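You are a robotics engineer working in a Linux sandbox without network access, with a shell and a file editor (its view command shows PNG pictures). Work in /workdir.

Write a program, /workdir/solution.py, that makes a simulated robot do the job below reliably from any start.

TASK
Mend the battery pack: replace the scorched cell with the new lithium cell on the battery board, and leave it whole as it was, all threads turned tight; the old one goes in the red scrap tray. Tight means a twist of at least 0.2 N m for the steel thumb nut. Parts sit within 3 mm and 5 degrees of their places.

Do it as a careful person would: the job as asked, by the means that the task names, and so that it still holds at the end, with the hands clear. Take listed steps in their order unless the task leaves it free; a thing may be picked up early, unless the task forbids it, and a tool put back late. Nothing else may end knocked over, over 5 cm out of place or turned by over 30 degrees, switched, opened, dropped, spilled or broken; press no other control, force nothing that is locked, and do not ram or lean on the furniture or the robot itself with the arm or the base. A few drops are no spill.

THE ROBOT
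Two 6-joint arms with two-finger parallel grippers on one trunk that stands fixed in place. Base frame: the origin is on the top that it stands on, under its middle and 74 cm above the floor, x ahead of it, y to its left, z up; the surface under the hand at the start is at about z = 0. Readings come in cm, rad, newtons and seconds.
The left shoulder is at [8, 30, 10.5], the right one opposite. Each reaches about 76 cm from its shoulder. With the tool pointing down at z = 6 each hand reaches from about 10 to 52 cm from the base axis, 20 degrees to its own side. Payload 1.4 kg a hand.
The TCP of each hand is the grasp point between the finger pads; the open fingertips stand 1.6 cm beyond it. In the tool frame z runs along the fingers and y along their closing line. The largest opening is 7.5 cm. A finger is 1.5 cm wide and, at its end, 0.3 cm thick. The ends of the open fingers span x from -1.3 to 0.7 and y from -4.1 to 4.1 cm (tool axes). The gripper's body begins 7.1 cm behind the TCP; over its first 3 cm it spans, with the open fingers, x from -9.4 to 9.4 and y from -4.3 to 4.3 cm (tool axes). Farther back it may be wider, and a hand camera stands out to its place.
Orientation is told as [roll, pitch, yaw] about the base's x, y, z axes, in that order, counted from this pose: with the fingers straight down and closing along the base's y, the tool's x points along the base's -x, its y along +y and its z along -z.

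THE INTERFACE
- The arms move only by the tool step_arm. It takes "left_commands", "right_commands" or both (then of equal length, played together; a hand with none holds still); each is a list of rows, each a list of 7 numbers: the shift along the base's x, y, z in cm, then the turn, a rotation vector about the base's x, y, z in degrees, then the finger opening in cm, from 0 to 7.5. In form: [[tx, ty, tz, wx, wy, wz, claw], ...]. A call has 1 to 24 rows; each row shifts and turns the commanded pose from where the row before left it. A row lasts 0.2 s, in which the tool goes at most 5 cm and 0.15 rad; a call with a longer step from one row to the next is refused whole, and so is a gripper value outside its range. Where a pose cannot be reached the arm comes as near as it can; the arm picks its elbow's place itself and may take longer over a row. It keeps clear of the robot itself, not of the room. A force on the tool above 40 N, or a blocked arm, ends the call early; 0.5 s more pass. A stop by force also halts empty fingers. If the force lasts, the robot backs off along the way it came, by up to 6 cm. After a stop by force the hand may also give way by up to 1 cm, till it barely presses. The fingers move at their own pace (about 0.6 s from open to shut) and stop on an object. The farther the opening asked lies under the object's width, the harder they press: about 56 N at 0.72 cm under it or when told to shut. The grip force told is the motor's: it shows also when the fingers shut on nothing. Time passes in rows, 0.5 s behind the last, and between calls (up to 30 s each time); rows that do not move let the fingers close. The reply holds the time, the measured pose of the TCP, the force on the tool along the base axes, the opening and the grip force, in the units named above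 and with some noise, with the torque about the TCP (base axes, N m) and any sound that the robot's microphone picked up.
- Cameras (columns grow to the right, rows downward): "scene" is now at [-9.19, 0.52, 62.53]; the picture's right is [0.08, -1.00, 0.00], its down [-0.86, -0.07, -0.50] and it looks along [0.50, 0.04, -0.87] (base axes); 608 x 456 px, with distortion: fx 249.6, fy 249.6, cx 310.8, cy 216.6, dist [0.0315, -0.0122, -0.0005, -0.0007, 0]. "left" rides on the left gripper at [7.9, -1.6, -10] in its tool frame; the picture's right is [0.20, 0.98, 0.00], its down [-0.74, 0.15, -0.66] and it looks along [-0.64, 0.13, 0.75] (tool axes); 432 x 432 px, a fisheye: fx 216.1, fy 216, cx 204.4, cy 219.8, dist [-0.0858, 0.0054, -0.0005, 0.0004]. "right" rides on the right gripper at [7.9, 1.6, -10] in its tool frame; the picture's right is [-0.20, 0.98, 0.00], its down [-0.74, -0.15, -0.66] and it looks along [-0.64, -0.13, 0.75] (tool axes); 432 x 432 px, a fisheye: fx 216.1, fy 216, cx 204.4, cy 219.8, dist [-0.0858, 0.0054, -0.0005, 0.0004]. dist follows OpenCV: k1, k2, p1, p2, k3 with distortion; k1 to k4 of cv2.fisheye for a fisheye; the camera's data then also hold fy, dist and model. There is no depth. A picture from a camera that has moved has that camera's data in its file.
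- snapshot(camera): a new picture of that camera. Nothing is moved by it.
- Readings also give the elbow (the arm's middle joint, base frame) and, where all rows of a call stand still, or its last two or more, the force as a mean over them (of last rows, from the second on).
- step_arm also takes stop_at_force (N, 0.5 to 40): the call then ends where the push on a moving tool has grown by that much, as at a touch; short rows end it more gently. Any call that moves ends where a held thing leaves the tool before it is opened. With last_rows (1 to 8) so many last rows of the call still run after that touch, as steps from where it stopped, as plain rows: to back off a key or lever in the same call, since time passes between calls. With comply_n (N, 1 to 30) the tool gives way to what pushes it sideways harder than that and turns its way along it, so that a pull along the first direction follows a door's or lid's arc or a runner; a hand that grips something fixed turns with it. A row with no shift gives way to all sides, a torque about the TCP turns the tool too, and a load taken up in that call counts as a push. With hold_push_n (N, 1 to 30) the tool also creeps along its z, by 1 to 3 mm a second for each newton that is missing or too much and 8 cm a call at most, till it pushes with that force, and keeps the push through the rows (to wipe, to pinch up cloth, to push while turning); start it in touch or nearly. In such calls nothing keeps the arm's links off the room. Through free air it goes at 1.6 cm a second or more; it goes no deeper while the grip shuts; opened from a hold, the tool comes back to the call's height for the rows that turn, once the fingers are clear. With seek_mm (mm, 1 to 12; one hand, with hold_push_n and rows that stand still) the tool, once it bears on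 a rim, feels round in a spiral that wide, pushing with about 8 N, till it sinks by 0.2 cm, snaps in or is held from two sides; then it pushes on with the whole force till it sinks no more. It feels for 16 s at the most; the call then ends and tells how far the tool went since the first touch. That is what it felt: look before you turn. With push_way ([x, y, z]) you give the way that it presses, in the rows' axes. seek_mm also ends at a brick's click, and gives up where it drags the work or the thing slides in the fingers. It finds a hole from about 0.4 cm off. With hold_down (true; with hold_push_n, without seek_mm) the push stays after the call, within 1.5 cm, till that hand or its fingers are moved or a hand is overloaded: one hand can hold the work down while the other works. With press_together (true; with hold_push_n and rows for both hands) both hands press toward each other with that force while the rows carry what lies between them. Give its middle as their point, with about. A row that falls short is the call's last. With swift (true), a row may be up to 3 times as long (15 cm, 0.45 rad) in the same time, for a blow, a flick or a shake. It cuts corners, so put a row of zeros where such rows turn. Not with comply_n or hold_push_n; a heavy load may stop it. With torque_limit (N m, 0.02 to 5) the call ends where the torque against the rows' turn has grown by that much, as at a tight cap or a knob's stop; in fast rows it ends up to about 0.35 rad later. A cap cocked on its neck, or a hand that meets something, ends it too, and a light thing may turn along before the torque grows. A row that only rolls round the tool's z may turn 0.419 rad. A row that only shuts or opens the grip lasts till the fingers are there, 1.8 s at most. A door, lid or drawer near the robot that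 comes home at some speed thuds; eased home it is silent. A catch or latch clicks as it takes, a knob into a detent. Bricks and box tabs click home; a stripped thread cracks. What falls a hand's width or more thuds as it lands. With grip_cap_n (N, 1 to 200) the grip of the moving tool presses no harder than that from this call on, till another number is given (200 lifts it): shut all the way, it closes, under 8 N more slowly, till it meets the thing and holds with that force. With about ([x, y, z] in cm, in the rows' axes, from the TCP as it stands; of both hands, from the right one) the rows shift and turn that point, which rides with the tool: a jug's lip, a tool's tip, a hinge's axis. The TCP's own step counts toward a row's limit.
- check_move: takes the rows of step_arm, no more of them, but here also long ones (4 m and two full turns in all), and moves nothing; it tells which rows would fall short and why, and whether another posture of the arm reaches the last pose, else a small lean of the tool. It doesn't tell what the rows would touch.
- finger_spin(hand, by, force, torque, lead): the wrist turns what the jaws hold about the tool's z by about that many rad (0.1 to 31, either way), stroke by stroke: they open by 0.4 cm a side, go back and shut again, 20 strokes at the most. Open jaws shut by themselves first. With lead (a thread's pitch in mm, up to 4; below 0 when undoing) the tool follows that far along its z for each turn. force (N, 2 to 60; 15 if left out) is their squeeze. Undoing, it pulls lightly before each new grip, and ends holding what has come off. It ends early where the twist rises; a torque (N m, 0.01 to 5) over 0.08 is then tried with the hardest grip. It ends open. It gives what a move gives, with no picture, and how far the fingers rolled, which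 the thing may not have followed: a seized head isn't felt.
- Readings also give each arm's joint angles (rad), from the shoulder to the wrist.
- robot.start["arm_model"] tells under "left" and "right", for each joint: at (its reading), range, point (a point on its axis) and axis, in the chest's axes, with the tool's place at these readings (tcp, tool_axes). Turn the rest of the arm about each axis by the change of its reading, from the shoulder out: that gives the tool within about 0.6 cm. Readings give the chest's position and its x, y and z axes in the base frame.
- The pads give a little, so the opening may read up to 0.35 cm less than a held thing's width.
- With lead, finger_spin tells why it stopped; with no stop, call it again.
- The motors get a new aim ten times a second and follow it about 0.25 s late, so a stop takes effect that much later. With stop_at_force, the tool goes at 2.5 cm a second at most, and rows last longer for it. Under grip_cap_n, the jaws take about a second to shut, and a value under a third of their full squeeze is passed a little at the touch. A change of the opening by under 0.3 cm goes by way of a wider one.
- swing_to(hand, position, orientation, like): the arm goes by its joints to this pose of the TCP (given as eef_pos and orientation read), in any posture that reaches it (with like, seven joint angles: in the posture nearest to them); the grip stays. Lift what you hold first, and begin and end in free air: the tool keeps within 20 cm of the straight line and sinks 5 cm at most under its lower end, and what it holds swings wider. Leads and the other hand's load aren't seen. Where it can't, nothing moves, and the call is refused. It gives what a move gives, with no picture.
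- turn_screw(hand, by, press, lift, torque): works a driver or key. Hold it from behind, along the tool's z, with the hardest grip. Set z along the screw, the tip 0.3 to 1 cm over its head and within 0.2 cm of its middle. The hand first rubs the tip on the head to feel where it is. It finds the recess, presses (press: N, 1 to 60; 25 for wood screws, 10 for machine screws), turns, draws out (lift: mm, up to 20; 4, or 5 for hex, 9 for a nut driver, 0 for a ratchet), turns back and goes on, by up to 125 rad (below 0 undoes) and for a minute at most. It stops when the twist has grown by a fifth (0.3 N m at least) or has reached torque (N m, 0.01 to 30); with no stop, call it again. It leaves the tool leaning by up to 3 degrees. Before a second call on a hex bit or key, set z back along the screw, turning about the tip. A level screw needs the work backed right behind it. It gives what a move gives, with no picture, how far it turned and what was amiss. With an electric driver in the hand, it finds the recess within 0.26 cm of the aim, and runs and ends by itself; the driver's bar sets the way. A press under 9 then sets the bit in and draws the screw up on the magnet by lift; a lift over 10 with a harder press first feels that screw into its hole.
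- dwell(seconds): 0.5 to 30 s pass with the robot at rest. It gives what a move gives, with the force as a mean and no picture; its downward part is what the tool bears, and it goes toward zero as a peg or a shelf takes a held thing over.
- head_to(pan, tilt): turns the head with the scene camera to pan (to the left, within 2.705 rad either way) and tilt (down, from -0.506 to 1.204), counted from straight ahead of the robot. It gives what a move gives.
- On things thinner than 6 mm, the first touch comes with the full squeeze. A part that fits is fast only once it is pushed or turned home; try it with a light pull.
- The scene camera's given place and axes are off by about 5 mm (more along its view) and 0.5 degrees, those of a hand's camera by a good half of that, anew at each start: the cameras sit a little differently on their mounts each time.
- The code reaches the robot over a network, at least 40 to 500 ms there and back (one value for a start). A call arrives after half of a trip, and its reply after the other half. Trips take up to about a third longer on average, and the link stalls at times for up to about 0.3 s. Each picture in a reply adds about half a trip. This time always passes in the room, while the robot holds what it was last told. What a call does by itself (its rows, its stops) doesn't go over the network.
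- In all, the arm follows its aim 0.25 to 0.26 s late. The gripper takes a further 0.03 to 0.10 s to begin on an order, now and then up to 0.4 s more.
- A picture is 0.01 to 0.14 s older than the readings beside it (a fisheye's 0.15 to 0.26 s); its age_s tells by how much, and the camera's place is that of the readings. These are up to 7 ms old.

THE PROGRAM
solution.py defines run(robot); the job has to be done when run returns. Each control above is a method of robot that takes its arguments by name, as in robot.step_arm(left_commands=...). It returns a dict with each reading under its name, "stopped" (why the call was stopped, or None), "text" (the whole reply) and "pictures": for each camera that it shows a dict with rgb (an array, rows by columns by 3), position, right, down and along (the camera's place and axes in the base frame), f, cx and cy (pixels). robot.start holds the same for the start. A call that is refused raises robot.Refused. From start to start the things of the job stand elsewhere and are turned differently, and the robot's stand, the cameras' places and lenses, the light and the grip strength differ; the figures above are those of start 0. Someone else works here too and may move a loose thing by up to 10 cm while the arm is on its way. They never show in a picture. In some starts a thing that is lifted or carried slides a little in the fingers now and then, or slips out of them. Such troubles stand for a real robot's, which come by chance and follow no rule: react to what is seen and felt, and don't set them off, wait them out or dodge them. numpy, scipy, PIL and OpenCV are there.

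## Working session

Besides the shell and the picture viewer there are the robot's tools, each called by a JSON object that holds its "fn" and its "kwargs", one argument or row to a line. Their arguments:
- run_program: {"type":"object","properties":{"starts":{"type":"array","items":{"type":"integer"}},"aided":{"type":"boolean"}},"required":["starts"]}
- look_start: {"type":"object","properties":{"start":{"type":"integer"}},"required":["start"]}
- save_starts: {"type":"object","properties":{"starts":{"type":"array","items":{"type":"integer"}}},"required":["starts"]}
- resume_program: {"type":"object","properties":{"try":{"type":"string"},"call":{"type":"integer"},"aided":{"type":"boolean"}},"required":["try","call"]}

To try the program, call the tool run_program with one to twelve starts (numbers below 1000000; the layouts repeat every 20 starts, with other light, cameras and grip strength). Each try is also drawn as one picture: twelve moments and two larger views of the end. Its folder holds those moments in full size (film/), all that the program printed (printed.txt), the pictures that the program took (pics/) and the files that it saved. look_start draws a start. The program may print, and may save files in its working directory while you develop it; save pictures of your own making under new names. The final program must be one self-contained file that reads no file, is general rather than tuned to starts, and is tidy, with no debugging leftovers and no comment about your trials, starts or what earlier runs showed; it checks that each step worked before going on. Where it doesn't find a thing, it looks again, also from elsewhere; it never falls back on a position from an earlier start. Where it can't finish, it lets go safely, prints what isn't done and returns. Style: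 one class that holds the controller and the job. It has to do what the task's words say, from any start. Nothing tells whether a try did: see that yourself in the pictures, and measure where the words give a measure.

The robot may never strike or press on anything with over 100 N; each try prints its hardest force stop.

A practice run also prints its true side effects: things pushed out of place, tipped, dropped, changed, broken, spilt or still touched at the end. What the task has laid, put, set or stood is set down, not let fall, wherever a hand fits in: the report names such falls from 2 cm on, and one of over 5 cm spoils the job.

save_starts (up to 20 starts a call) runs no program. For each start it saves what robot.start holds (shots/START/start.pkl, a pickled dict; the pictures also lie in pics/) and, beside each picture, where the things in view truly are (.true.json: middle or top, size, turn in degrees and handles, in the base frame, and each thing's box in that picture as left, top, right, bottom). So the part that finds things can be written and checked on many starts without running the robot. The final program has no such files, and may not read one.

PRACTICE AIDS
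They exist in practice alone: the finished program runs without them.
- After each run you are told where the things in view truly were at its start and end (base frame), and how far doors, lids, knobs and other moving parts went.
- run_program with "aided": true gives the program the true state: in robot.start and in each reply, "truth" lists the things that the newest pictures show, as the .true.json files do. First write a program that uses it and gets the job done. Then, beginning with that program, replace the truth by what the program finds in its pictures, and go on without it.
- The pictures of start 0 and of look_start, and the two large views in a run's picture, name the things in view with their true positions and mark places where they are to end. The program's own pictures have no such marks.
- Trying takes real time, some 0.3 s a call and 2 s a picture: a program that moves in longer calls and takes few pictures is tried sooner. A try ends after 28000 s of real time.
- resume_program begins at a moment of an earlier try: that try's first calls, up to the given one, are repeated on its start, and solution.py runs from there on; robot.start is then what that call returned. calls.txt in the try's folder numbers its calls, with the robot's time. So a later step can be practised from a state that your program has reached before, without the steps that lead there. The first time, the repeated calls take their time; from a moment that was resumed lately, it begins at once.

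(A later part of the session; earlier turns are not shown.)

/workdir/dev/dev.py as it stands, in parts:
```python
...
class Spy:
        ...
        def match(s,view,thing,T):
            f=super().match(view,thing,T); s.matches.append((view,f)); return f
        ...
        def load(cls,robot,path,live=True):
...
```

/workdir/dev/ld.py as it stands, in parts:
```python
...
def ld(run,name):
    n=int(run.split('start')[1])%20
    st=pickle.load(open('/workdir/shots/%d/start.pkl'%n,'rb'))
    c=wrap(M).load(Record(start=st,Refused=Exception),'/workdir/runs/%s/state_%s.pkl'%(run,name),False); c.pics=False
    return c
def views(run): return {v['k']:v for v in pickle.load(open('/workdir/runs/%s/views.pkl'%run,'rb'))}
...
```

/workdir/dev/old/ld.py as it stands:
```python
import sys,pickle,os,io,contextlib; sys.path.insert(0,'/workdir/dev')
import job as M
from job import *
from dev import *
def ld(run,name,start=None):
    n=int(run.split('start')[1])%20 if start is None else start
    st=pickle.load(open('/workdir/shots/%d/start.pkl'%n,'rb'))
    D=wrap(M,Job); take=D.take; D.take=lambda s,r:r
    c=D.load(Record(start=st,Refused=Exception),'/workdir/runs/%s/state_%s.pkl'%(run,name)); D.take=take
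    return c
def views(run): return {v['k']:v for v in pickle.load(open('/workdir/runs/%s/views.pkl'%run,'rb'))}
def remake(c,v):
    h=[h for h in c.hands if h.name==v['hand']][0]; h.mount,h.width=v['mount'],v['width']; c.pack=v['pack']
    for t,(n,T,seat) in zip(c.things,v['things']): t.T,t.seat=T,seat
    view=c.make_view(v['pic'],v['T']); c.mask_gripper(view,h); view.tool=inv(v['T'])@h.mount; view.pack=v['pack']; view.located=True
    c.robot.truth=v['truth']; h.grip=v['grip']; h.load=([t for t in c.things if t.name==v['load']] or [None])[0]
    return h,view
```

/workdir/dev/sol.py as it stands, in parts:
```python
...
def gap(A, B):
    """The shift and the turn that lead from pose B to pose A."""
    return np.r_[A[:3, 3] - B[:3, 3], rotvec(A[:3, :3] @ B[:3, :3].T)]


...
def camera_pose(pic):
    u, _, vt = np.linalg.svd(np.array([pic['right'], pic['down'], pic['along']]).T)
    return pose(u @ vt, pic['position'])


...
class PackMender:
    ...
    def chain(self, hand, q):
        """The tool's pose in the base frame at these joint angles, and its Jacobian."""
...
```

```bash
cd /workdir; sed -n '/STEP take_off_leftnut/,/STEP take_off_contactbar/p' runs/032_start87/log.txt | grep -v "trim\|STATE\|stroke" | cut -c1-240 | tail -42; grep -n "^ look 19[0-9]\|^ look 20[0-9]" runs/032_start87/log.txt | cut -c1-220
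```

```text
 look 105 r 520 0.86 361/428  d 0.04 off [ 0.   -0.04 -0.  ] [-0.  -0.  -0.2] pack [-1.08  0.31] 8.0 TCP [-1.45 -3.46 17.11] tilt [-13.7 -13.4] yaw 44.8 w 7.45 # 342 t 640.7
 look 106 l 470 0.88 286/349  d 0.06 off [-0.05  0.07 -0.09] [ 0.1 -0.  -0.1] pack [-1.13  0.38] 7.8 TCP [-1.6  -3.35 17.46] tilt [-14.8  25.8] yaw -60.4 w 7.47 # 346 t 648.4
   find 108 examine left nut False [(26, 0.38), (20, 0.4), (22, 0.45), (25, 0.31), (29, 0.2), (22, 0.32)]
   find 109 spot left nut True [(22, 0.31), (24, -0.11), (26, 0.24), (47, 0.55), (31, 0.27), (30, 0.33)] [-6.3   8.66  2.85] tilt [57.2  3.4] yaw -4.5 ERR [ 1.3  23.86  1.15] true yaw -33.0 tilt 0
 look 110 l 451 0.82 300/398  d 0.09 off [-0.06 -0.01 -0.1 ] [-0.  -0.  -0.4] pack [-1.04  0.32] 7.9 TCP [-6.46  8.46 14.19] tilt [-13.9  14.3] yaw -45.4 w 7.47 # 349 t 652.4
 look 111 r 518 0.89 400/461  d 0.08 off [ 0.07  0.06 -0.29] [-0.5 -0.1 -0.3] pack [-1.06  0.39] 7.6 TCP [-6.17  9.14 14.02] tilt [-17.4  -9.7] yaw 29.5 w 7.45 # 353 t 660.0
   find 113 examine left nut False [(31, 0.57), (41, 0.7), (26, 0.42), (33, 0.58), (30, 0.55), (36, 0.71)]
   find 114 spot left nut False [(22, 0.31), (24, -0.11), (21, 0.23), (31, 0.27), (30, 0.33), (24, 0.26)]
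 look 115 l 482 0.79 282/405  d 0.05 off [0.09 0.11 0.01] [-0.1 -0.  -0.1] pack [-1.    0.38] 7.9 TCP [-6.08 20.12 14.59] tilt [-17.2  10.2] yaw -29.9 w 7.47 # 357 t 668.6
   find 116 spot left nut True [(32, 0.38), (34, 0.31), (30, 0.47), (16, 0.41), (39, 0.27), (17, 0.14)] [-2.21  3.2  10.4 ] tilt [0. 0.] FLIP yaw 180.0 ERR [ 5.39 18.4   8.7 ] true yaw -33.0 tilt 0
 look 117 l 529 0.88 352/419  d 0.06 off [ 0.09 -0.01  0.02] [-0.1 -0.1  0. ] pack [-1.09  0.36] 7.8 TCP [-2.1   2.96 16.98] tilt [-13.8  14. ] yaw -44.9 w 7.47 # 360 t 672.6
 look 118 r 518 0.89 391/444  d 0.06 off [-0.03 -0.03 -0.03] [0.  0.  0.1] pack [-1.06  0.29] 7.8 TCP [-2.24  3.41 17.15] tilt [-13.6 -14.1] yaw 45.0 w 7.45 # 364 t 680.0
   find 120 examine left nut False [(24, 0.22), (24, 0.31), (26, 0.15), (17, 0.31), (27, 0.41), (20, 0.12)]
   find 121 spot left nut True [(32, 0.38), (34, 0.31), (16, 0.41), (39, 0.27), (19, 0.15), (39, 0.52)] [-1.76 -1.46 10.4 ] tilt [0. 0.] FLIP yaw 180.0 ERR [ 5.84 13.74  8.7 ] true yaw -33.0 tilt 0
 look 122 r 506 0.86 365/427  d 0.04 off [-0.09  0.16  0.  ] [-0.1 -0.1  0.2] pack [-1.06  0.31] 7.9 TCP [-2.1  -1.34 17.53] tilt [-13.4 -13.7] yaw 45.4 w 7.45 # 367 t 683.6
 look 123 l 486 0.85 299/383  d 0.06 off [ 0.01  0.02 -0.01] [ 0.1 -0.1  0.1] pack [-1.13  0.36] 7.8 TCP [-1.93 -1.53 17.24] tilt [-14.7  25.9] yaw -60.0 w 7.47 # 371 t 691.3
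   find 125 examine left nut False [(15, 0.18), (23, 0.15), (19, 0.03), (28, 0.23), (13, -0.03), (21, 0.29)]
   find 126 spot left nut True [(32, 0.38), (34, 0.31), (16, 0.41), (39, 0.27), (19, 0.15), (24, 0.18)] [22.37 17.95  3.7 ] tilt [0. 0.] FLIP yaw 180.0 ERR [29.97 33.15  2.  ] true yaw -33.0 tilt 0
 look 127 l 31 1.0 0/0 LOST d 0.45 off [ 0.05 -0.05 -0.04] [-0.1 -0.2 -0.6] pack [-1.13  0.36] 7.8 TCP [22.9  18.01 14.87] tilt [-31.2   0.8] yaw -0.5 w 7.47 # 374 t 697.1
   find 128 examine left nut False [(32, 0.24), (33, 0.31), (26, 0.29), (26, 0.16), (24, 0.31)]
 look 129 l 193 0.96 75/83  d 0.11 off [0.03 0.   0.17] [-0.2 -0.4 -0. ] pack [-1.2   0.35] 7.3 TCP [ 8.   19.93 14.1 ] tilt [-18.8   5.1] yaw -14.8 w 7.47 # 377 t 700.2
   find 130 spot left nut True [(15, 0.13), (22, 0.18), (26, 0.21), (24, -0.07), (8, 0.02), (28, 0.4)] [22.33 15.59  3.7 ] tilt [0. 0.] FLIP yaw -180.0 ERR [29.93 30.79  2.  ] true yaw -33.0 tilt 0
 look 131 l 38 1.0 0/0 LOST d 0.5 off [0.01 0.   0.  ] [ 0.2 -0.  -0.4] pack [-1.2   0.35] 7.3 TCP [22.38 15.43 15.41] tilt [-29.9   8.2] yaw -15.8 w 7.47 # 380 t 704.2
   find 132 examine left nut False [(32, 0.24), (31, 0.31), (28, 0.39), (27, 0.27), (31, 0.22), (18, 0.29)]
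   find 133 spot left nut True [(15, 0.13), (22, 0.18), (26, 0.21), (24, -0.07), (8, 0.02), (18, 0.39)] [-1.71  9.13  2.25] tilt [0. 0.] FLIP yaw -180.0 ERR [ 5.89 24.33  0.55] true yaw -33.0 tilt 0
 look 134 l 442 0.89 279/329  d 0.1 off [0.02 0.06 0.  ] [-0.  -0.2  0.2] pack [-1.13  0.31] 7.9 TCP [-1.82  9.09 13.79] tilt [-13.7  13.8] yaw -45.4 w 7.47 # 383 t 709.1
 look 135 r 345 0.86 253/306  d 0.11 off [ 0.06 -0.02 -0.16] [-0.1 -0.1 -0.2] pack [-1.09  0.35] 7.8 TCP [-1.68  9.25 14.27] tilt [ -9.9 -17.1] yaw 59.7 w 7.45 # 387 t 716.6
   find 137 examine left nut False [(32, 0.45), (19, 0.22)]
   find 138 spot left nut True [(15, 0.13), (19, 0.17), (26, 0.21), (24, -0.07), (8, 0.02), (27, 0.38)] [1.23 3.64 2.25] tilt [ 0. -0.] yaw -0.0 ERR [ 8.83 18.84  0.55] true yaw -33.0 tilt 0
 look 139 l 443 0.91 297/340  d 0.06 off [-0.07  0.11  0.03] [ 0.2 -0.3  0.2] pack [-1.21  0.36] 7.8 TCP [ 0.64  3.71 14.11] tilt [-4.9 18.4] yaw -75.0 w 7.47 # 391 t 725.7
 look 140 r 347 0.95 275/295  d 0.15 off [-0.1  -0.14 -0.04] [-0.2 -0.1 -0.1] pack [-1.22  0.26] 7.8 TCP [ 1.15  3.46 14.34] tilt [ -0.6 -19.9] yaw 89.5 w 7.45 # 395 t 733.8
   find 142 examine left nut False [(12, 0.28), (17, 0.28)]
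 look 143 r 528 0.78 329/451  d 0.03 off [0.05 0.2  0.03] [ 0.3 -0.4  0.4] pack [-1.11  0.31] 7.8 TCP [ -6.22 -19.96  14.43] tilt [-18.8  -5.5] yaw 15.9 w 7.45 # 398 t 738.0
   find 144 spot left nut True [(29, 0.53), (19, -0.05), (40, 0.56), (15, -0.15), (21, 0.21), (24, 0.21)] [ -9.22 -16.33   3.7 ] tilt [49.8 28.3] yaw 18.3 ERR [-1.62 -1.13  2.  ] true yaw -33.0 tilt 0
 look 145 r 412 0.77 201/294  d 0.03 off [ 0.03 -0.    0.1 ] [-0.   0.1 -0.5] pack [-1.07  0.37] 7.8 TCP [ -9.   -16.53  14.52] tilt [-17.1  -9.7] yaw 29.3 w 7.45 # 401 t 741.5
   check_move left hand would fall short: row 2, 3 (row 2: the arm would meet the other arm; short by 1.1 cm and 0.017 rad; 
   check_move left hand would fall short: row 2, 3, 4 (row 2: the arm would meet the other arm; short by 2.0 cm and 0.035 ra
   check_move left hand would fall short: row 2, 3 (row 2: the arm would meet the other arm; short by 1.1 cm and 0.017 rad; 
   check_move left hand would fall short: row 2, 3, 4 (row 2: the arm would meet the other arm; short by 2.0 cm and 0.035 ra
   find 146 examine left nut True [(31, 0.52), (35, 0.64), (42, 0.55), (24, 0.48), (23, 0.22), (31, 0.37)] [ -9.38 -15.77   3.7 ] tilt [57.1  4.7] FLIP yaw -15.4 ERR [-1.78 -0.57  2.  ] true yaw -33.0 tilt 0
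SOUGHT left nut [ -9.38 -15.77   3.7 ] tilt [57.1  4.7] FLIP yaw -15.4 ERR [-1.78 -0.57  2.  ] true yaw -33.0 tilt 0 in 260
STEP take_off_contactbar # 406 t 744.9
282: look 191 r 209 0.66 189/295  d 0.23 off [ 0.19 -0.09 -0.1 ] [ 0.   0.5 -0.2] pack [-0.87  0.38] 8.1 TCP [10.31 -2.09  4.73] tilt [  0.8 -14.1] yaw 89.6 w 5.0 # 492 t 857.7
288: look 196 l 97 0.85 0/0 nopack d 0.17 off [ 0.   -0.03  0.12] [ 0.1  0.1 -0.2] pack [-1.05  0.32] 7.8 TCP [15.85  5.99 14.73] tilt [-25.7  15.1] yaw -30.6 w 7.52 # 499 t 879.4
292: look 198 l 311 0.71 149/273  d 0.08 off [ 0.06 -0.06  0.53] [-0.8 -0.9 -0.2] pack [-1.08  0.3 ] 7.7 TCP [16.24  6.89 15.11] tilt [-7.  28.3] yaw -87.2 w 5.01 # 502 t 888.5
299: look 201 l 330 0.74 161/273  d 0.09 off [ 0.88 -0.2   1.56] [-1.5 -2.7  0.3] pack [-1.04  0.34] 7.5 TCP [16.69  7.22 15.85] tilt [-8.  28.2] yaw -86.6 w 5.01 # 511 t 904.7
306: look 204 l 324 0.74 178/292  d 0.08 off [-0.42  0.27 -1.25] [1.1 2.2 0.1] pack [-1.04  0.35] 7.6 TCP [15.52  7.32 14.18] tilt [-5.2 26.9] yaw -87.1 w 5.01 # 520 t 921.1
313: look 207 l 325 0.73 151/267  d 0.08 off [ 0.63 -0.26  1.7 ] [-1.5 -2.6  0.1] pack [-1.07  0.32] 7.6 TCP [16.86  6.56 16.98] tilt [-9.  29.5] yaw -87.1 w 5.01 # 528 t 936.7
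315: look 209 l 179 0.57 161/278  d 0.23 off [-1.66  0.99 -2.39] [ 3.5  4.7 -1.3] pack [-1.14  0.36] 7.3 TCP [13.64  8.48  4.38] tilt [ 4.2 22.3] yaw -89.8 w 5.0 # 530 t 939.5
```

View /workdir/runs/032_start87/film.png

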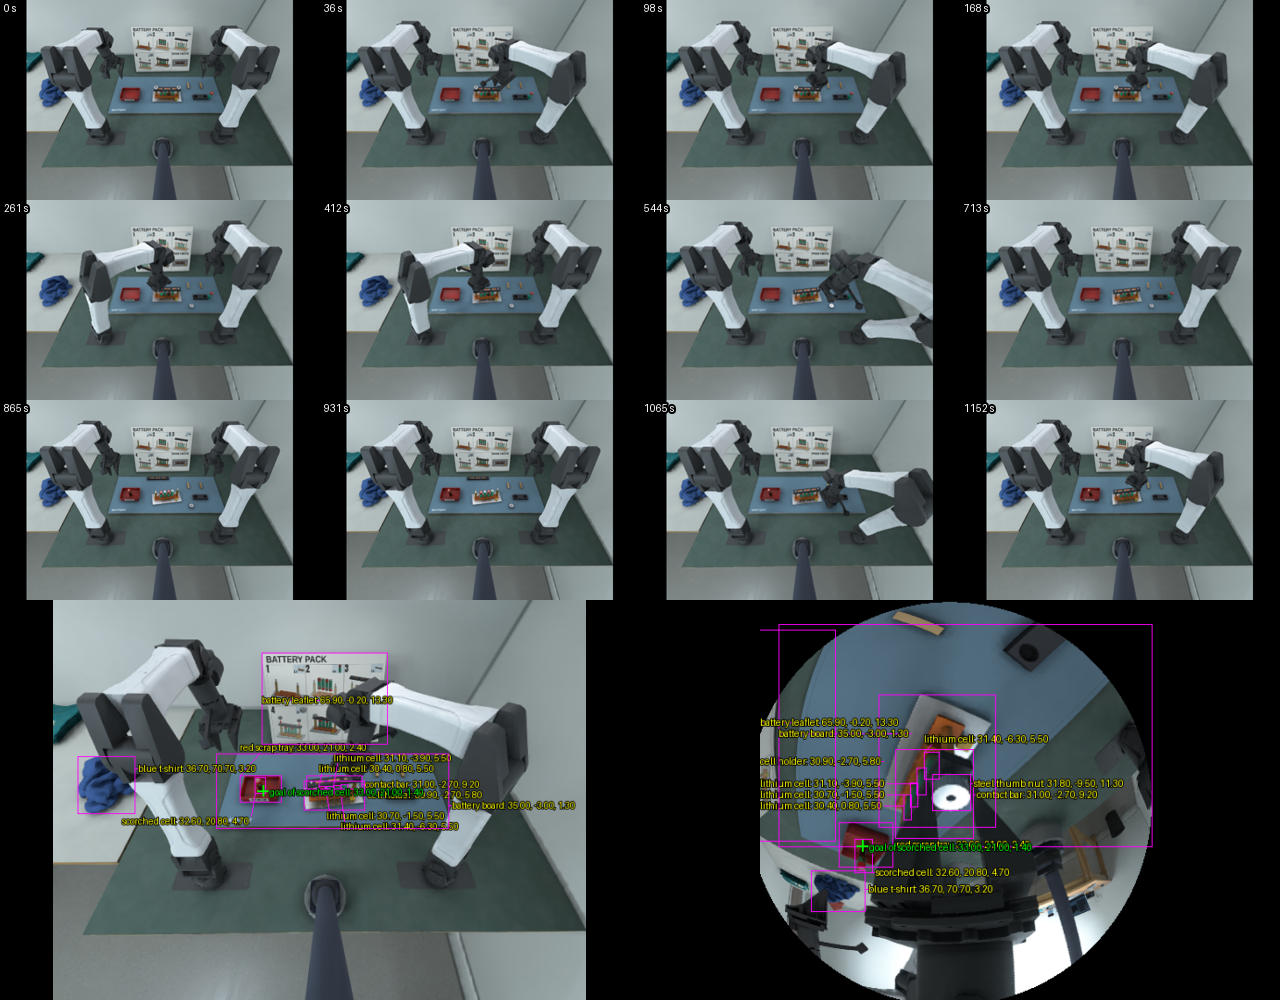

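```bash
cd /workdir; cat m.sh; ./m.sh 032_start87 3 .55 198 201 204 207 209 216; cat > /tmp/a.py <<'E'
import pickle,numpy as np
np.set_printoptions(suppress=True,precision=3,linewidth=200)
mv=pickle.load(open('/workdir/runs/032_start87/moves.pkl','rb'))
for m in mv:
    if 499<m['n']<537 or 545<m['n']<556: print(m['n'],m['hand'],m['caller'],len(m['aims']),'q0',m['q0'],'aim',m['aims'][-1],'q',m['q'],'F',m['F'])
E
python3 /tmp/a.py; grep -n "^ look 21[0-9]\|^ look 22[0-2]" runs/032_start87/log.txt | cut -c1-220
```

```text
#!/bin/bash
# m.sh run cols scale k1 k2 ... -> v/m.png
python3 - "$@" <<'P'
import sys,glob,cv2,numpy as np
run,cols,sc=sys.argv[1],int(sys.argv[2]),float(sys.argv[3])
ims=[]
for k in sys.argv[4:]:
    f=glob.glob('/workdir/runs/%s/d%03d_*.jpg'%(run,int(k)))[0]; im=cv2.imread(f)
    if im.shape[1]>900: im=im[120:620,350:850]
    im=cv2.resize(im,(int(864*sc),)*2,interpolation=cv2.INTER_AREA); cv2.putText(im,f.split('/')[-1][:-4],(3,14),0,0.5,(0,255,255),1); ims.append(im)
while len(ims)%cols: ims.append(np.zeros_like(ims[0]))
cv2.imwrite('/workdir/v/m.png',np.vstack([np.hstack(ims[i:i+cols]) for i in range(0,len(ims),cols)]))
P
501 left follow 12 q0 [0.562 0.678 0.88  1.11  1.598 0.06 ] aim [ 0.484  0.907  0.481  1.5    1.192 -0.967] q [ 0.487  0.913  0.427  1.523  1.203 -0.96 ] F [ 1.2 -1.4  0.5]
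504 left follow 6 q0 [ 0.487  0.913  0.427  1.523  1.203 -0.96 ] aim [ 0.481  0.903  0.878  1.209  1.189 -1.001] q [ 0.48   0.829  0.882  1.221  1.196 -0.99 ] F [-3.7  2.  -0.7]
505 left follow 7 q0 [ 0.48   0.829  0.882  1.221  1.196 -0.99 ] aim [ 0.485  0.916  0.469  1.517  1.213 -0.959] q [ 0.481  0.925  0.483  1.496  1.204 -0.971] F [ 1.6 -0.8  0.7]
506 left follow 17 q0 [ 0.481  0.925  0.483  1.496  1.204 -0.971] aim [0.006 0.42  1.216 1.517 1.57  0.025] q [0.001 0.455 1.203 1.507 1.549 0.015] F [ 3.  -0.1 -0.6]
509 left follow 1 q0 [0.001 0.455 1.203 1.507 1.549 0.015] aim [0.005 0.416 1.203 1.507 1.554 0.016] q [0.003 0.453 1.199 1.509 1.547 0.016] F [ 1.5  0.8 -1.3]
510 left follow 17 q0 [0.003 0.453 1.199 1.509 1.547 0.016] aim [ 0.49   0.899  0.479  1.519  1.199 -0.969] q [ 0.484  0.917  0.443  1.543  1.212 -0.96 ] F [ 2.4 -0.4  0.4]
513 left follow 6 q0 [ 0.484  0.917  0.443  1.543  1.212 -0.96 ] aim [ 0.49   0.901  0.858  1.238  1.188 -1.002] q [ 0.485  0.882  0.799  1.284  1.203 -0.988] F [-3.3  1.  -1.6]
514 left follow 7 q0 [ 0.485  0.882  0.799  1.284  1.203 -0.988] aim [ 0.492  0.92   0.498  1.516  1.222 -0.954] q [ 0.485  0.978  0.437  1.532  1.207 -0.968] F [ 3.2 -1.4  0.9]
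515 left follow 17 q0 [ 0.485  0.978  0.437  1.532  1.207 -0.968] aim [0.007 0.42  1.229 1.498 1.574 0.026] q [0.015 0.449 1.238 1.487 1.558 0.022] F [ 0.8 -0.5 -0.5]
518 left follow 1 q0 [0.015 0.449 1.238 1.487 1.558 0.022] aim [0.014 0.414 1.207 1.512 1.561 0.021] q [0.018 0.442 1.237 1.495 1.556 0.021] F [-0.6 -0.3 -0.5]
519 left follow 17 q0 [0.018 0.442 1.237 1.495 1.556 0.021] aim [ 0.49   0.897  0.519  1.512  1.197 -0.971] q [ 0.493  0.878  0.515  1.508  1.212 -0.956] F [0.9 0.5 0.5]
522 left follow 6 q0 [ 0.493  0.878  0.515  1.508  1.212 -0.956] aim [ 0.478  0.92   0.85   1.246  1.186 -1.006] q [ 0.483  0.897  0.842  1.295  1.195 -0.99 ] F [-2.2  1.6 -1.5]
523 left follow 9 q0 [ 0.483  0.897  0.842  1.295  1.195 -0.99 ] aim [ 0.489  0.869  0.546  1.515  1.214 -0.945] q [ 0.485  0.889  0.537  1.492  1.207 -0.956] F [ 4.5 -1.7  1.4]
524 left follow 16 q0 [ 0.485  0.889  0.537  1.492  1.207 -0.956] aim [0.006 0.419 1.228 1.514 1.57  0.024] q [0.014 0.454 1.194 1.511 1.578 0.014] F [2.5 0.3 1.5]
527 left follow 17 q0 [0.014 0.454 1.194 1.511 1.578 0.014] aim [ 0.49   0.892  0.502  1.515  1.185 -0.971] q [ 0.492  0.925  0.425  1.547  1.204 -0.962] F [ 1.9 -1.   0.2]
529 left follow 6 q0 [ 0.492  0.925  0.425  1.547  1.204 -0.962] aim [ 0.477  0.913  0.854  1.255  1.18  -1.002] q [ 0.484  0.873  0.832  1.301  1.191 -0.989] F [-6.1  3.4  3.7]
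531 left follow 8 q0 [ 0.484  0.873  0.832  1.301  1.191 -0.989] aim [ 0.474  0.911  0.856  1.16   1.164 -1.004] q [ 0.479  0.896  0.851  1.157  1.18  -0.995] F [-1.6  0.4  0.4]
532 left trim 2 q0 [ 0.479  0.896  0.851  1.157  1.18  -0.995] aim [ 0.477  0.906  0.865  1.157  1.172 -0.994] q [ 0.479  0.894  0.854  1.156  1.18  -0.995] F [-0.3  0.5  0.6]
533 left trim 2 q0 [ 0.479  0.894  0.854  1.156  1.18  -0.995] aim [ 0.477  0.917  0.869  1.156  1.172 -0.994] q [ 0.48   0.899  0.845  1.163  1.181 -0.995] F [-1.1  0.4  0.3]
534 left trim 2 q0 [ 0.48   0.899  0.845  1.163  1.181 -0.995] aim [ 0.477  0.927  0.859  1.162  1.173 -0.995] q [ 0.48   0.9    0.85   1.159  1.18  -0.994] F [-0.9  0.2 -0.4]
535 left trim 2 q0 [ 0.48   0.9    0.85   1.159  1.18  -0.994] aim [ 0.477  0.935  0.864  1.159  1.172 -0.994] q [ 0.48   0.9    0.861  1.15   1.18  -0.994] F [0.  0.4 1.7]
536 left rest 2 q0 [ 0.48   0.9    0.861  1.15   1.18  -0.994] aim [ 0.477  0.887  0.876  1.15   1.173 -0.994] q [ 0.482  0.901  0.863  1.148  1.181 -0.995] F [ 2.5 -0.9  0.1]
546 left follow 12 q0 [0.559 0.678 0.879 1.125 1.603 0.064] aim [ 0.478  0.866  0.546  1.507  1.185 -0.965] q [ 0.485  0.882  0.554  1.475  1.202 -0.957] F [ 3.4 -2.1  1.6]
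548 left follow 5 q0 [ 0.485  0.882  0.554  1.475  1.202 -0.957] aim [ 0.48   0.914  0.813  1.214  1.17  -0.981] q [ 0.487  0.892  0.815  1.21   1.188 -0.969] F [-1.2  0.7 -0.4]
550 left follow 9 q0 [ 0.487  0.892  0.815  1.21   1.188 -0.969] aim [ 0.473  0.861  0.967  1.131  1.196 -1.001] q [ 0.48   0.876  0.932  1.145  1.194 -0.991] F [ 2.  -0.6  0.7]
551 left trim 2 q0 [ 0.48   0.876  0.932  1.145  1.194 -0.991] aim [ 0.476  0.905  0.951  1.146  1.174 -0.992] q [ 0.481  0.889  0.927  1.148  1.191 -0.989] F [-0.3  0.7  0. ]
552 left trim 2 q0 [ 0.481  0.889  0.927  1.148  1.191 -0.989] aim [ 0.476  0.91   0.946  1.149  1.182 -0.99 ] q [ 0.48   0.892  0.929  1.147  1.191 -0.991] F [-2.5  1.   0.2]
553 left rest 2 q0 [ 0.48   0.892  0.929  1.147  1.191 -0.991] aim [ 0.476  0.893  0.947  1.148  1.182 -0.991] q [ 0.481  0.893  0.926  1.154  1.187 -0.989] F [-0.2 -0.1  0.1]
555 left follow 7 q0 [ 0.481  0.893  0.926  1.154  1.187 -0.989] aim [ 0.478  0.911  0.861  1.243  1.18  -0.991] q [ 0.481  0.899  0.873  1.221  1.19  -0.99 ] F [-2.3  1.2 -1.2]
323: look 214 l 98 0.85 0/0 nopack d 0.18 off [ 0.02  0.02 -0.02] [0. 0. 0.] pack [-1.05  0.32] 7.8 TCP [15.71  6.38 14.58] tilt [-25.2  14.4] yaw -30.0 w 7.49 # 544 t 970.8
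327: look 216 l 321 0.75 183/291  d 0.09 off [-0.46 -0.07 -1.08] [ 1.1  1.9 -0.3] pack [-1.04  0.33] 7.6 TCP [15.59  7.19 12.64] tilt [-3.8 26.7] yaw -87.2 w 4.97 # 547 t 980.0
329: look 218 l 243 0.72 137/226  d 0.13 off [ 1.4  -0.64  1.52] [-2.2 -2.2  1.1] pack [-1.17  0.44] 8.5 TCP [17.15  6.48  5.99] tilt [-2.5 26.7] yaw -88.0 w 4.97 # 549 t 982.8
332: look 220 l 194 0.65 132/230  d 0.15 off [ 0.3  -0.16  0.22] [-0.6 -0.8  0.1] pack [-1.02  0.54] 8.0 TCP [16.37  7.22  2.88] tilt [-0.5 25.7] yaw -88.8 w 2.57 # 554 t 989.3
333: look 221 l 255 0.66 164/282  d 0.12 off [0.31 0.02 0.39] [-0.2 -0.   0.3] pack [-1.26  0.35] 8.7 TCP [16.15  7.76  6.41] tilt [ 1.  24.7] yaw -88.4 w 2.54 # 557 t 993.1
```

View /workdir/v/m.png

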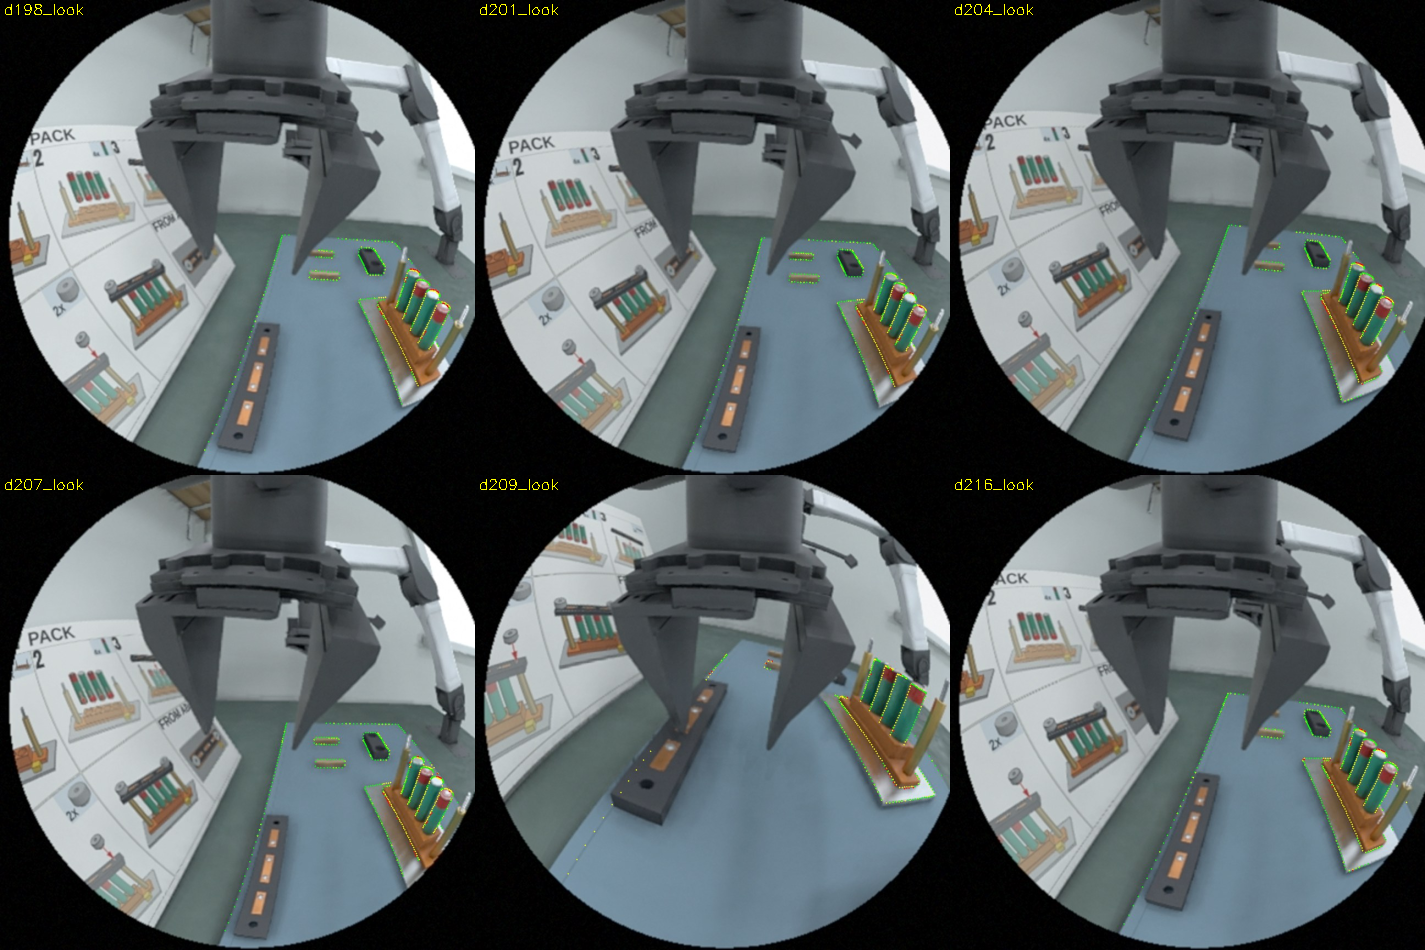

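```bash
cd /workdir/dev; cat ld.py; cat > t88.py <<'E'
import sys,pickle,glob,numpy as np
from ld import *
import sol as M
np.set_printoptions(suppress=True,precision=2,linewidth=200)
al=[]
for d in sorted(glob.glob('/workdir/runs/032_start*'))+sorted(glob.glob('/workdir/runs/029_start*')):
    run=d.split('/')[-1]
    c=ld(run,'warm_up'); V=pickle.load(open(d+'/views.pkl','rb'))
    for h in c.hands:
        vs=[v for v in V if v['hand']==h.name]
        Ms=[M.inv(M.camera_pose(v['pic']))@c.chain(h,v['q'])[0] for v in vs]
        p=np.array([T[:3,3] for T in Ms]); e=M.norm(p-np.median(p,0),axis=1); al+=list(e)
        big=[(v['k'],round(float(x),2),round(float(v['q'][2]),2)) for v,x in zip(vs,e) if x>.15]
        if big: print(run,h.name,len(vs),big)
print(np.percentile(al,[50,90,95,99,99.5,100]))
E
python3 t88.py
```

```text
import sys,pickle,os; sys.path.insert(0,'/workdir/dev')
import sol as M
from sol import *
from dev import *
def ld(run,name):
    n=int(run.split('start')[1])%20
    st=pickle.load(open('/workdir/shots/%d/start.pkl'%n,'rb'))
    c=wrap(M).load(Record(start=st,Refused=Exception),'/workdir/runs/%s/state_%s.pkl'%(run,name),False); c.pics=False
    return c
def views(run): return {v['k']:v for v in pickle.load(open('/workdir/runs/%s/views.pkl'%run,'rb'))}
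def remake(c,v):
    c.pack=v['pack']; c.robot.truth=v['truth']
    for t,(n,T,seat) in zip(c.things,v['things']): t.T,t.seat,t.name=T,seat,n
    view=c.make_view(v['pic'],v['T']); view.located=True
    if v['hand'] is None: return None,view
    h=[h for h in c.hands if h.name==v['hand']][0]; h.mount,h.width,h.q=v['mount'],v['width'],v['q']
    c.mask_gripper(view,h); view.tool=inv(v['T'])@h.mount
    h.grip=v['grip']; h.load=([t for t in c.things if t.name==v['load']] or [None])[0]
    return h,view
032_start87 left 70 [(209, 0.35, 0.83)]
032_start89 left 116 [(100, 0.26, 2.27), (101, 0.24, 2.23)]
032_start92 left 21 [(76, 0.19, 0.99), (78, 0.16, 1.08)]
029_start107 right 74 [(104, 0.15, 1.32)]
[0.04 0.08 0.09 0.12 0.13 0.35]
```

```bash
cd /workdir/dev; sed -n '498,535p' ../runs/032_start87/calls.txt | cut -c1-150; cat > t89.py <<'E'
import sys,pickle,glob,numpy as np
from ld import *
np.set_printoptions(suppress=True,precision=3,linewidth=200)
run='032_start87'; c=ld(run,'warm_up'); V=views(run); h=c.hands[0]
print(h.limits.T)
for k in (139,196,198,201,204,207,209,214,216,218,220,221):
    v=V[k]; T=c.chain(h,v['q'])[0]; m=inv(camera_pose(v['pic']))@T
    true=c.board@inv(v['T'])@v['mount']
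    print(k,'q',v['q'],'mount',m[:3,3],'read',T[:3,3],'true-read',gap(true,T)[:3].round(2),np.degrees(gap(true,T)[3:]).round(1),v['pic'].get('age_s'))
E
python3 t89.py
```

```text
498 879.4 s step_arm
499 879.5 s snapshot
500 885.5 s check_move
501 888.5 s step_arm
502 888.6 s snapshot
503 891.1 s step_arm
504 892.3 s dwell
505 894.3 s step_arm
506 898.4 s step_arm
507 898.5 s snapshot
508 899.7 s check_move
509 900.6 s step_arm
510 904.7 s step_arm
511 904.8 s snapshot
512 907.6 s step_arm
513 908.8 s dwell
514 910.8 s step_arm
515 914.9 s step_arm
516 915.0 s snapshot
517 916.2 s check_move
518 917.1 s step_arm
519 921.1 s step_arm
520 921.2 s snapshot
521 923.8 s step_arm
522 925.0 s dwell
523 927.5 s step_arm
524 931.3 s step_arm
525 931.5 s snapshot
526 932.6 s check_move
527 936.7 s step_arm
528 936.8 s snapshot
529 939.5 s step_arm
530 939.6 s snapshot
531 942.8 s step_arm
532 943.8 s step_arm
533 944.8 s step_arm
534 945.9 s step_arm
535 947.1 s step_arm
[[-2.583 -1.536  0.035 -1.536  0.035 -2.059]
 [ 3.019  2.059  3.054  1.536  3.107  2.059]]
139 q [ 0.785  0.431  1.23   1.26   1.41  -0.471] mount [ 0.028 -0.394 12.709] read [33.38  1.62 13.85] true-read [-0.36 -0.69  0.26] [-3.2 -3.4 -1.5] 0.199
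196 q [0.562 0.678 0.88  1.11  1.598 0.06 ] mount [ 0.038 -0.337 12.746] read [48.44  3.48 14.02] true-read [-0.22 -0.23  0.71] [-1.8 -3.7 -2. ] 0.201
198 q [ 0.487  0.913  0.427  1.523  1.203 -0.96 ] mount [-0.001 -0.372 12.771] read [48.61  4.46 14.14] true-read [-0.01 -0.32  0.97] [-3.4 -5.1 -1.8] 0.224
201 q [ 0.484  0.917  0.443  1.543  1.212 -0.96 ] mount [ 0.037 -0.372 12.724] read [48.16  5.01 13.39] true-read [ 0.9  -0.53  2.46] [-4.9 -7.8 -1.5] 0.215
204 q [ 0.493  0.878  0.515  1.508  1.212 -0.956] mount [ 0.053 -0.239 12.738] read [47.72  4.78 13.48] true-read [ 0.17 -0.21  0.7 ] [-3.4 -4.7 -1.5] 0.2
207 q [ 0.492  0.925  0.425  1.547  1.204 -0.962] mount [-0.016 -0.367 12.708] read [48.05  4.51 13.51] true-read [ 1.18 -0.69  3.47] [-5.8 -9.2 -1.5] 0.211
209 q [ 0.484  0.873  0.832  1.301  1.191 -0.989] mount [ 0.109 -0.042 12.73 ] read [47.38  5.12  5.83] true-read [-1.38  0.61 -1.45] [-0.3 -0.5 -2.7] 0.209
214 q [0.559 0.678 0.879 1.125 1.603 0.064] mount [ 0.054 -0.354 12.77 ] read [48.26  3.85 13.91] true-read [-0.19 -0.22  0.67] [-1.8 -3.6 -1.9] 0.219
216 q [ 0.485  0.882  0.554  1.475  1.202 -0.957] mount [ 0.015 -0.35  12.742] read [48.04  4.82 12.38] true-read [-0.09 -0.37  0.26] [-2.9 -3.9 -1.8] 0.206
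218 q [ 0.487  0.892  0.815  1.21   1.188 -0.969] mount [ 0.053 -0.365 12.746] read [49.38  3.8   5.58] true-read [ 0.14 -0.06  0.41] [-2.5 -3.2 -1.6] 0.214
220 q [ 0.481  0.893  0.926  1.154  1.187 -0.989] mount [ 0.006 -0.354 12.73 ] read [48.56  4.59  2.59] true-read [ 0.18 -0.11  0.29] [-2.9 -3.6 -1.6] 0.205
221 q [ 0.475  0.943  0.695  1.364  1.188 -0.99 ] mount [ 0.031 -0.363 12.755] read [48.47  5.    6.07] true-read [0.04 0.02 0.34] [-2.6 -3.2 -1.5] 0.203
```

```bash
cd /workdir/dev; cat > t90.py <<'E'
import sys,pickle,glob,re,numpy as np
np.set_printoptions(suppress=True,precision=2,linewidth=200)
al=[]
for d in sorted(glob.glob('/workdir/runs/032_start*'))+sorted(glob.glob('/workdir/runs/029_start*'))+sorted(glob.glob('/workdir/runs/031_start*')):
    try: V={v['k']:v for v in pickle.load(open(d+'/views.pkl','rb'))}; mv=pickle.load(open(d+'/moves.pkl','rb'))
    except Exception: continue
    out=[]
    for l in open(d+'/log.txt'):
        m=re.match(r' look (\d+) (\w).* off \[(.*?)\] \[(.*?)\].*# (\d+) t',l)
        if not m or 'LOST' in l: continue
        k=int(m[1]); off=np.array(m[3].split(),float); n=int(m[5])
        if k<6: continue
        last=[x for x in mv if x['n']<n and x['hand'][0]==m[2]][-1]
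        A=np.vstack([last['q0'],last['aims']]); st=abs(np.diff(A,axis=0))[:,:3].max(1)
        al.append((np.linalg.norm(off),V[k]['q'][2],st[-5:].max() if len(st)>3 else 0))
        if np.linalg.norm(off)>.7: out.append((k,round(al[-1][0],1),'q2 %.2f'%V[k]['q'][2],'w %.1f'%V[k]['width'],st[-6:].round(2).tolist()))
    for o in out: print(d.split('/')[-1],*o)
al=np.array(al); print(len(al),np.percentile(al[:,0],[50,90,99,99.9]))
for a,b in ((0,.5),(.5,.7),(.7,.9),(.9,1.2),(1.2,1.6),(1.6,3)):
    s=al[(al[:,1]>=a)&(al[:,1]<b)]; print('q2',a,b,len(s),np.percentile(s[:,0],[50,90,99]) if len(s) else '')
for a,b in ((0,.03),(.03,.06),(.06,.09),(.09,.12),(.12,.16),(.16,3)):
    s=al[(al[:,2]>=a)&(al[:,2]<b)]; print('step',a,b,len(s),np.percentile(s[:,0],[50,90,99]) if len(s) else '')
E
python3 t90.py
```

```text
032_start87 201 1.8 q2 0.44 w 5.0 [0.07, 0.1, 0.15, 0.0, 0.0, 0.0]
032_start87 204 1.3 q2 0.51 w 5.0 [0.06, 0.1, 0.12, 0.0, 0.0, 0.0]
032_start87 207 1.8 q2 0.43 w 5.0 [0.09, 0.12, 0.13, 0.0, 0.0, 0.0]
032_start87 209 3.1 q2 0.83 w 5.0 [0.09, 0.09, 0.16, 0.09, 0.0, 0.0]
032_start87 216 1.2 q2 0.55 w 5.0 [0.05, 0.04, 0.05, 0.0, 0.0, 0.0]
032_start87 218 2.2 q2 0.81 w 5.0 [0.22, 0.1, 0.07, 0.0, 0.0]
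029_start107 91 0.7 q2 1.20 w 5.0 [0.12, 0.1, 0.08, 0.07, 0.0, 0.0]
029_start107 94 0.7 q2 1.06 w 2.6 [0.09, 0.0, 0.0]
031_start93 38 0.9 q2 1.04 w 7.5 [0.07, 0.09, 0.1, 0.0, 0.0, 0.0]
3933 [0.1  0.24 0.44 1.38]
q2 0 0.5 3 [1.8  1.83 1.83]
q2 0.5 0.7 19 [0.14 0.63 1.32]
q2 0.7 0.9 39 [0.16 0.51 2.73]
q2 0.9 1.2 214 [0.17 0.31 0.71]
q2 1.2 1.6 1778 [0.09 0.24 0.38]
q2 1.6 3 1880 [0.1  0.21 0.4 ]
step 0 0.03 2456 [0.08 0.21 0.37]
step 0.03 0.06 513 [0.13 0.26 0.4 ]
step 0.06 0.09 490 [0.13 0.3  0.49]
step 0.09 0.12 278 [0.13 0.28 0.57]
step 0.12 0.16 153 [0.12 0.34 1.82]
step 0.16 3 43 [0.17 0.29 1.45]
```

```bash
cd /workdir; sed -n '/TROUBLE insert_contactbar/,$p' runs/032_start85/log.txt | grep -v "^ look\|trim\|STATE\|File\|\^\^\|check_move" | cut -c1-230 | head -70
```

```text
TROUBLE insert_contactbar RuntimeError('the contact bar slipped out of the fingers') # 419 t 746.9
STEP insert_contactbar # 424 t 754.9
   find 129 spot contact bar True [(28, 0.19), (35, 0.25), (29, 0.2), (33, 0.28), (35, 0.23), (19, 0.16)] [-12.04  19.84   0.43] tilt [ 0. -0.] FLIP yaw 179.2 ERR [-16.04  20.04  -1.67] true yaw 1.0 tilt 0
   find 133 examine contact bar False [(42, 0.21), (28, 0.14), (59, 0.3), (54, 0.28), (57, 0.29), (55, 0.28)]
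   find 134 spot contact bar True [(28, 0.19), (32, 0.24), (34, 0.28), (27, 0.19), (20, 0.17), (80, 0.41)] [-12.13  14.39   0.47] tilt [-0. -0.] FLIP yaw -180.0 ERR [-16.13  14.59  -1.63] true yaw 1.0 tilt 0
   find 138 examine contact bar False [(60, 0.31), (54, 0.28), (58, 0.31), (60, 0.31), (60, 0.31), (63, 0.32)]
   find 139 spot contact bar True [(29, 0.19), (34, 0.25), (27, 0.18), (31, 0.26), (18, 0.15), (5, 0.06)] [-12.16   9.91   0.51] tilt [-0. -0.] FLIP yaw -179.9 ERR [-16.16  10.11  -1.59] true yaw 1.0 tilt 0
   find 143 examine contact bar False [(55, 0.28), (54, 0.28), (55, 0.29), (55, 0.28), (57, 0.29), (55, 0.28)]
   find 145 spot contact bar False [(7, 0.1), (30, 0.32), (10, 0.14), (40, 0.21), (17, 0.3), (15, 0.23)]
   find 147 spot contact bar True [(33, 0.34), (15, 0.15), (15, 0.17), (43, 0.57), (26, 0.25), (8, 0.07)] [-6.83 29.76  2.35] tilt [ 2.8 57.2] yaw 100.2 ERR [-10.83  29.96   0.25] true yaw 1.0 tilt 0
   find 151 examine contact bar False [(10, 0.1), (24, 0.12), (10, 0.06), (19, 0.11), (31, 0.24), (31, 0.21)]
   find 152 spot contact bar True [(31, 0.32), (11, 0.11), (19, 0.18), (26, 0.25), (68, 0.37), (24, 0.24)] [-2.59 -4.27  1.74] tilt [ 0. -0.] FLIP yaw -179.7 ERR [-6.59 -4.07 -0.36] true yaw 1.0 tilt 0
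   find 156 examine contact bar False [(49, 0.35), (41, 0.3), (21, 0.16), (20, 0.13), (21, 0.16), (14, 0.11)]
   find 157 spot contact bar True [(33, 0.34), (16, 0.16), (15, 0.17), (26, 0.25), (19, 0.19), (6, 0.05)] [ 4.   -0.2   2.09] tilt [0. 0.] yaw 0.9 ERR [ 0.   -0.   -0.01] true yaw 1.0 tilt 0
   find 161 examine contact bar True [(162, 0.86), (198, 0.86), (158, 0.84), (198, 0.86), (111, 0.47), (108, 0.46)] [ 3.96 -0.06  2.14] tilt [-0. -0.] yaw 0.8 ERR [-0.04  0.14  0.04] true yaw 1.0 tilt 0
SOUGHT contact bar [ 3.96 -0.06  2.14] tilt [-0. -0.] yaw 0.8 ERR [-0.04  0.14  0.04] true yaw 1.0 tilt 0 in 177
DRAG contact bar [ 3.96 -0.06  2.14] tilt [-0. -0.] yaw 0.8 ERR [-0.04  0.14  0.04] true yaw 1.0 tilt 0
SHOVE [ 2.05 -2.02  2.04] [3.92 4.03 0.  ] False
SHOVE [2.26 3.89 2.04] [ 2.22 -5.17  0.  ] False
SHOVE [ 2.37 -4.05  2.04] [2.08 5.23 0.  ] False
SHOVE [3.84 9.04 2.04] [ 0.08 -5.62  0.  ] True
   find 166 examine contact bar True [(124, 0.62), (136, 0.6), (180, 0.84), (189, 0.8), (103, 0.55), (113, 0.65)] [ 4.3  -5.16  2.12] tilt [ 0. -0.] yaw 1.2 ERR [ 0.   -0.06  0.02] true yaw 1.0 tilt 0
SOUGHT contact bar [ 4.3  -5.16  2.12] tilt [ 0. -0.] yaw 1.2 ERR [ 0.   -0.06  0.02] true yaw 1.0 tilt 0 in 16
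DRAGGED [ 4.3  -5.16  2.12] tilt [ 0. -0.] yaw 1.2 ERR [ 0.   -0.06  0.02] true yaw 1.0 tilt 0
DRAG contact bar [ 4.3  -5.16  2.12] tilt [ 0. -0.] yaw 1.2 ERR [ 0.   -0.06  0.02] true yaw 1.0 tilt 0
SHOVE [ 2.1  -5.2   2.02] [5.62 0.12 0.  ] False
SHOVE [ 2.19 -6.08  2.02] [5.15 2.27 0.  ] True
   find 171 examine contact bar True [(41, 0.17), (45, 0.19), (168, 0.85), (163, 0.82), (101, 0.43), (111, 0.47)] [ 5.98 -4.6   1.58] tilt [-0. -0.] yaw 0.6 ERR [-0.02 -0.1   0.08] true yaw 0.0 tilt 0
SOUGHT contact bar [ 5.98 -4.6   1.58] tilt [-0. -0.] yaw 0.6 ERR [-0.02 -0.1   0.08] true yaw 0.0 tilt 0 in 14
DRAGGED [ 5.98 -4.6   1.58] tilt [-0. -0.] yaw 0.6 ERR [-0.02 -0.1   0.08] true yaw 0.0 tilt 0
PICK contact bar right lean -0.30 side 0.00 yaw -89 claw 3.9 [ 5.98 -4.6   1.58] tilt [-0. -0.] yaw 0.6
   find 173 still_there contact bar True [(165, 0.7), (167, 0.71), (17, 0.15), (24, 0.18), (16, 0.11), (23, 0.16)] [ 5.98 -4.49  1.58] tilt [-0. -0.] yaw 0.5 ERR [-0.02  0.01  0.08] true yaw 0.0 tilt 0
   find 175 still_there contact bar True [(139, 0.65), (140, 0.65), (15, 0.13), (16, 0.12), (9, 0.08), (6, 0.08)] [ 6.02 -4.46  1.54] tilt [-0. -0.] yaw 0.4 ERR [0.02 0.04 0.04] true yaw 0.0 tilt 0
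   hold 178 contact bar True [(138, 0.86), (140, 0.88), (143, 0.89)] d [0. 0. 0.] [0. 0. 0.] [ 5.95 -4.4   7.57] tilt [ 0.9 -0.1] yaw -0.0 ERR [ 0.05 -0.    0.07] true yaw 0.0 tilt 0
SET contact bar [10.5 -1.5  1.5] tilt [-0.  0.] yaw 0.0
   hold 180 contact bar True [(141, 0.88), (139, 0.87), (140, 0.88)] d [0. 0. 0.] [0. 0. 0.] [10.61 -1.69  2.78] tilt [0.9 0.3] yaw -0.1 ERR [ 0.11  0.11 -0.12] true yaw 0.0 tilt 1
   find 182 still_there contact bar True [(187, 0.82), (187, 0.82), (20, 0.14), (8, 0.06), (8, 0.06)] [10.3  -1.59  1.46] tilt [-0.  0.] yaw 0.3 ERR [ 0.1   0.11 -0.04] true yaw 0.0 tilt 0
PICK contact bar right lean 0.25 side 0.00 yaw 90 claw 5.0 [10.3  -1.59  1.46] tilt [-0.  0.] yaw 0.3
   find 184 still_there contact bar True [(189, 0.8), (192, 0.81), (134, 0.68), (47, 0.38), (21, 0.11)] [10.3 -1.6  1.5] tilt [0. 0.] yaw 0.5 ERR [0.1 0.1 0. ] true yaw 0.0 tilt 0
   find 186 still_there contact bar True [(205, 0.87), (207, 0.88), (22, 0.16), (13, 0.1), (21, 0.15), (14, 0.11)] [10.52 -1.46  1.29] tilt [ 0. -0.] yaw 0.5 ERR [ 0.32  0.24 -0.21] true yaw 0.0 tilt 0
   hold 189 contact bar True [(149, 0.8), (152, 0.82), (154, 0.83)] d [0. 0. 0.] [0. 0. 0.] [10.67 -1.35  4.68] tilt [0.4 0.2] yaw 0.6 ERR [ 0.37  0.25 -0.22] true yaw 0.0 tilt 1
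   hold 191 contact bar True [(145, 0.78), (145, 0.78), (137, 0.73)] d [0. 0. 0.] [0. 0. 0.] [ 0.76  0.48 13.14] tilt [-0.  -0.2] yaw 0.6 ERR [0.16 0.08 0.14] true yaw 1.0 tilt 1
   hold 193 contact bar True [(147, 0.79), (156, 0.84), (139, 0.74)] d [0. 0. 0.] [0. 0. 0.] [ 0.22  0.13 11.47] tilt [-0.2 -0.3] yaw 0.2 ERR [0.12 0.03 0.07] true yaw 0.0 tilt 1
   above 1.26 xy [0.04 0.  ] F [ 0.6 -0.1  0. ] # 550
   above 1.26 xy [0.04 0.  ] F [ 0.6 -0.1  0. ] # 550
   press 6 -0.05 F [0.6 0.5 9.3] # 552
   above 0.03 xy [ 0.07 -0.09] F [0.6 0.5 9.3] # 552
   seat contact bar 0.91
STEP screw_on_rightnut # 555 t 1114.8
PICK right nut right lean 0.16 side 0.00 yaw -75 claw 5.0 [ -4.71 -13.51   1.7 ] tilt [-0. -0.] yaw -73.6
   find 196 still_there right nut True [(52, 1.24), (45, 0.97), (52, 1.24)] [ -4.67 -13.46   1.7 ] tilt [-0.  0.] yaw -73.0 ERR [-0.07  0.04  0.  ] true yaw -87.0 tilt 0
   find 198 still_there right nut True [(49, 0.99), (48, 0.99), (34, 0.57)] [ -4.74 -13.41   1.7 ] tilt [-0.  0.] yaw -73.0 ERR [-0.14  0.09  0.  ] true yaw -87.0 tilt 0
   hold 201 right nut True [(28, 0.74), (29, 0.76), (28, 0.74)] d [0. 0. 0.] [0. 0. 0.] [ -4.6  -13.47   4.94] tilt [-0.7 -0.7] yaw -74.9 ERR [-0.1   0.03 -0.06] true yaw -87.0 tilt 1
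   hold 203 right nut True [(32, 0.86), (32, 0.89), (32, 0.89)] d [0. 0. 0.] [0. 0. 0.] [ 0.34 -6.69 13.02] tilt [0.2 0.6] yaw 126.1 ERR [0.04 0.01 0.22] true yaw -68.0 tilt 3
Traceback (most recent call last):
KeyError: 'time cap'
```

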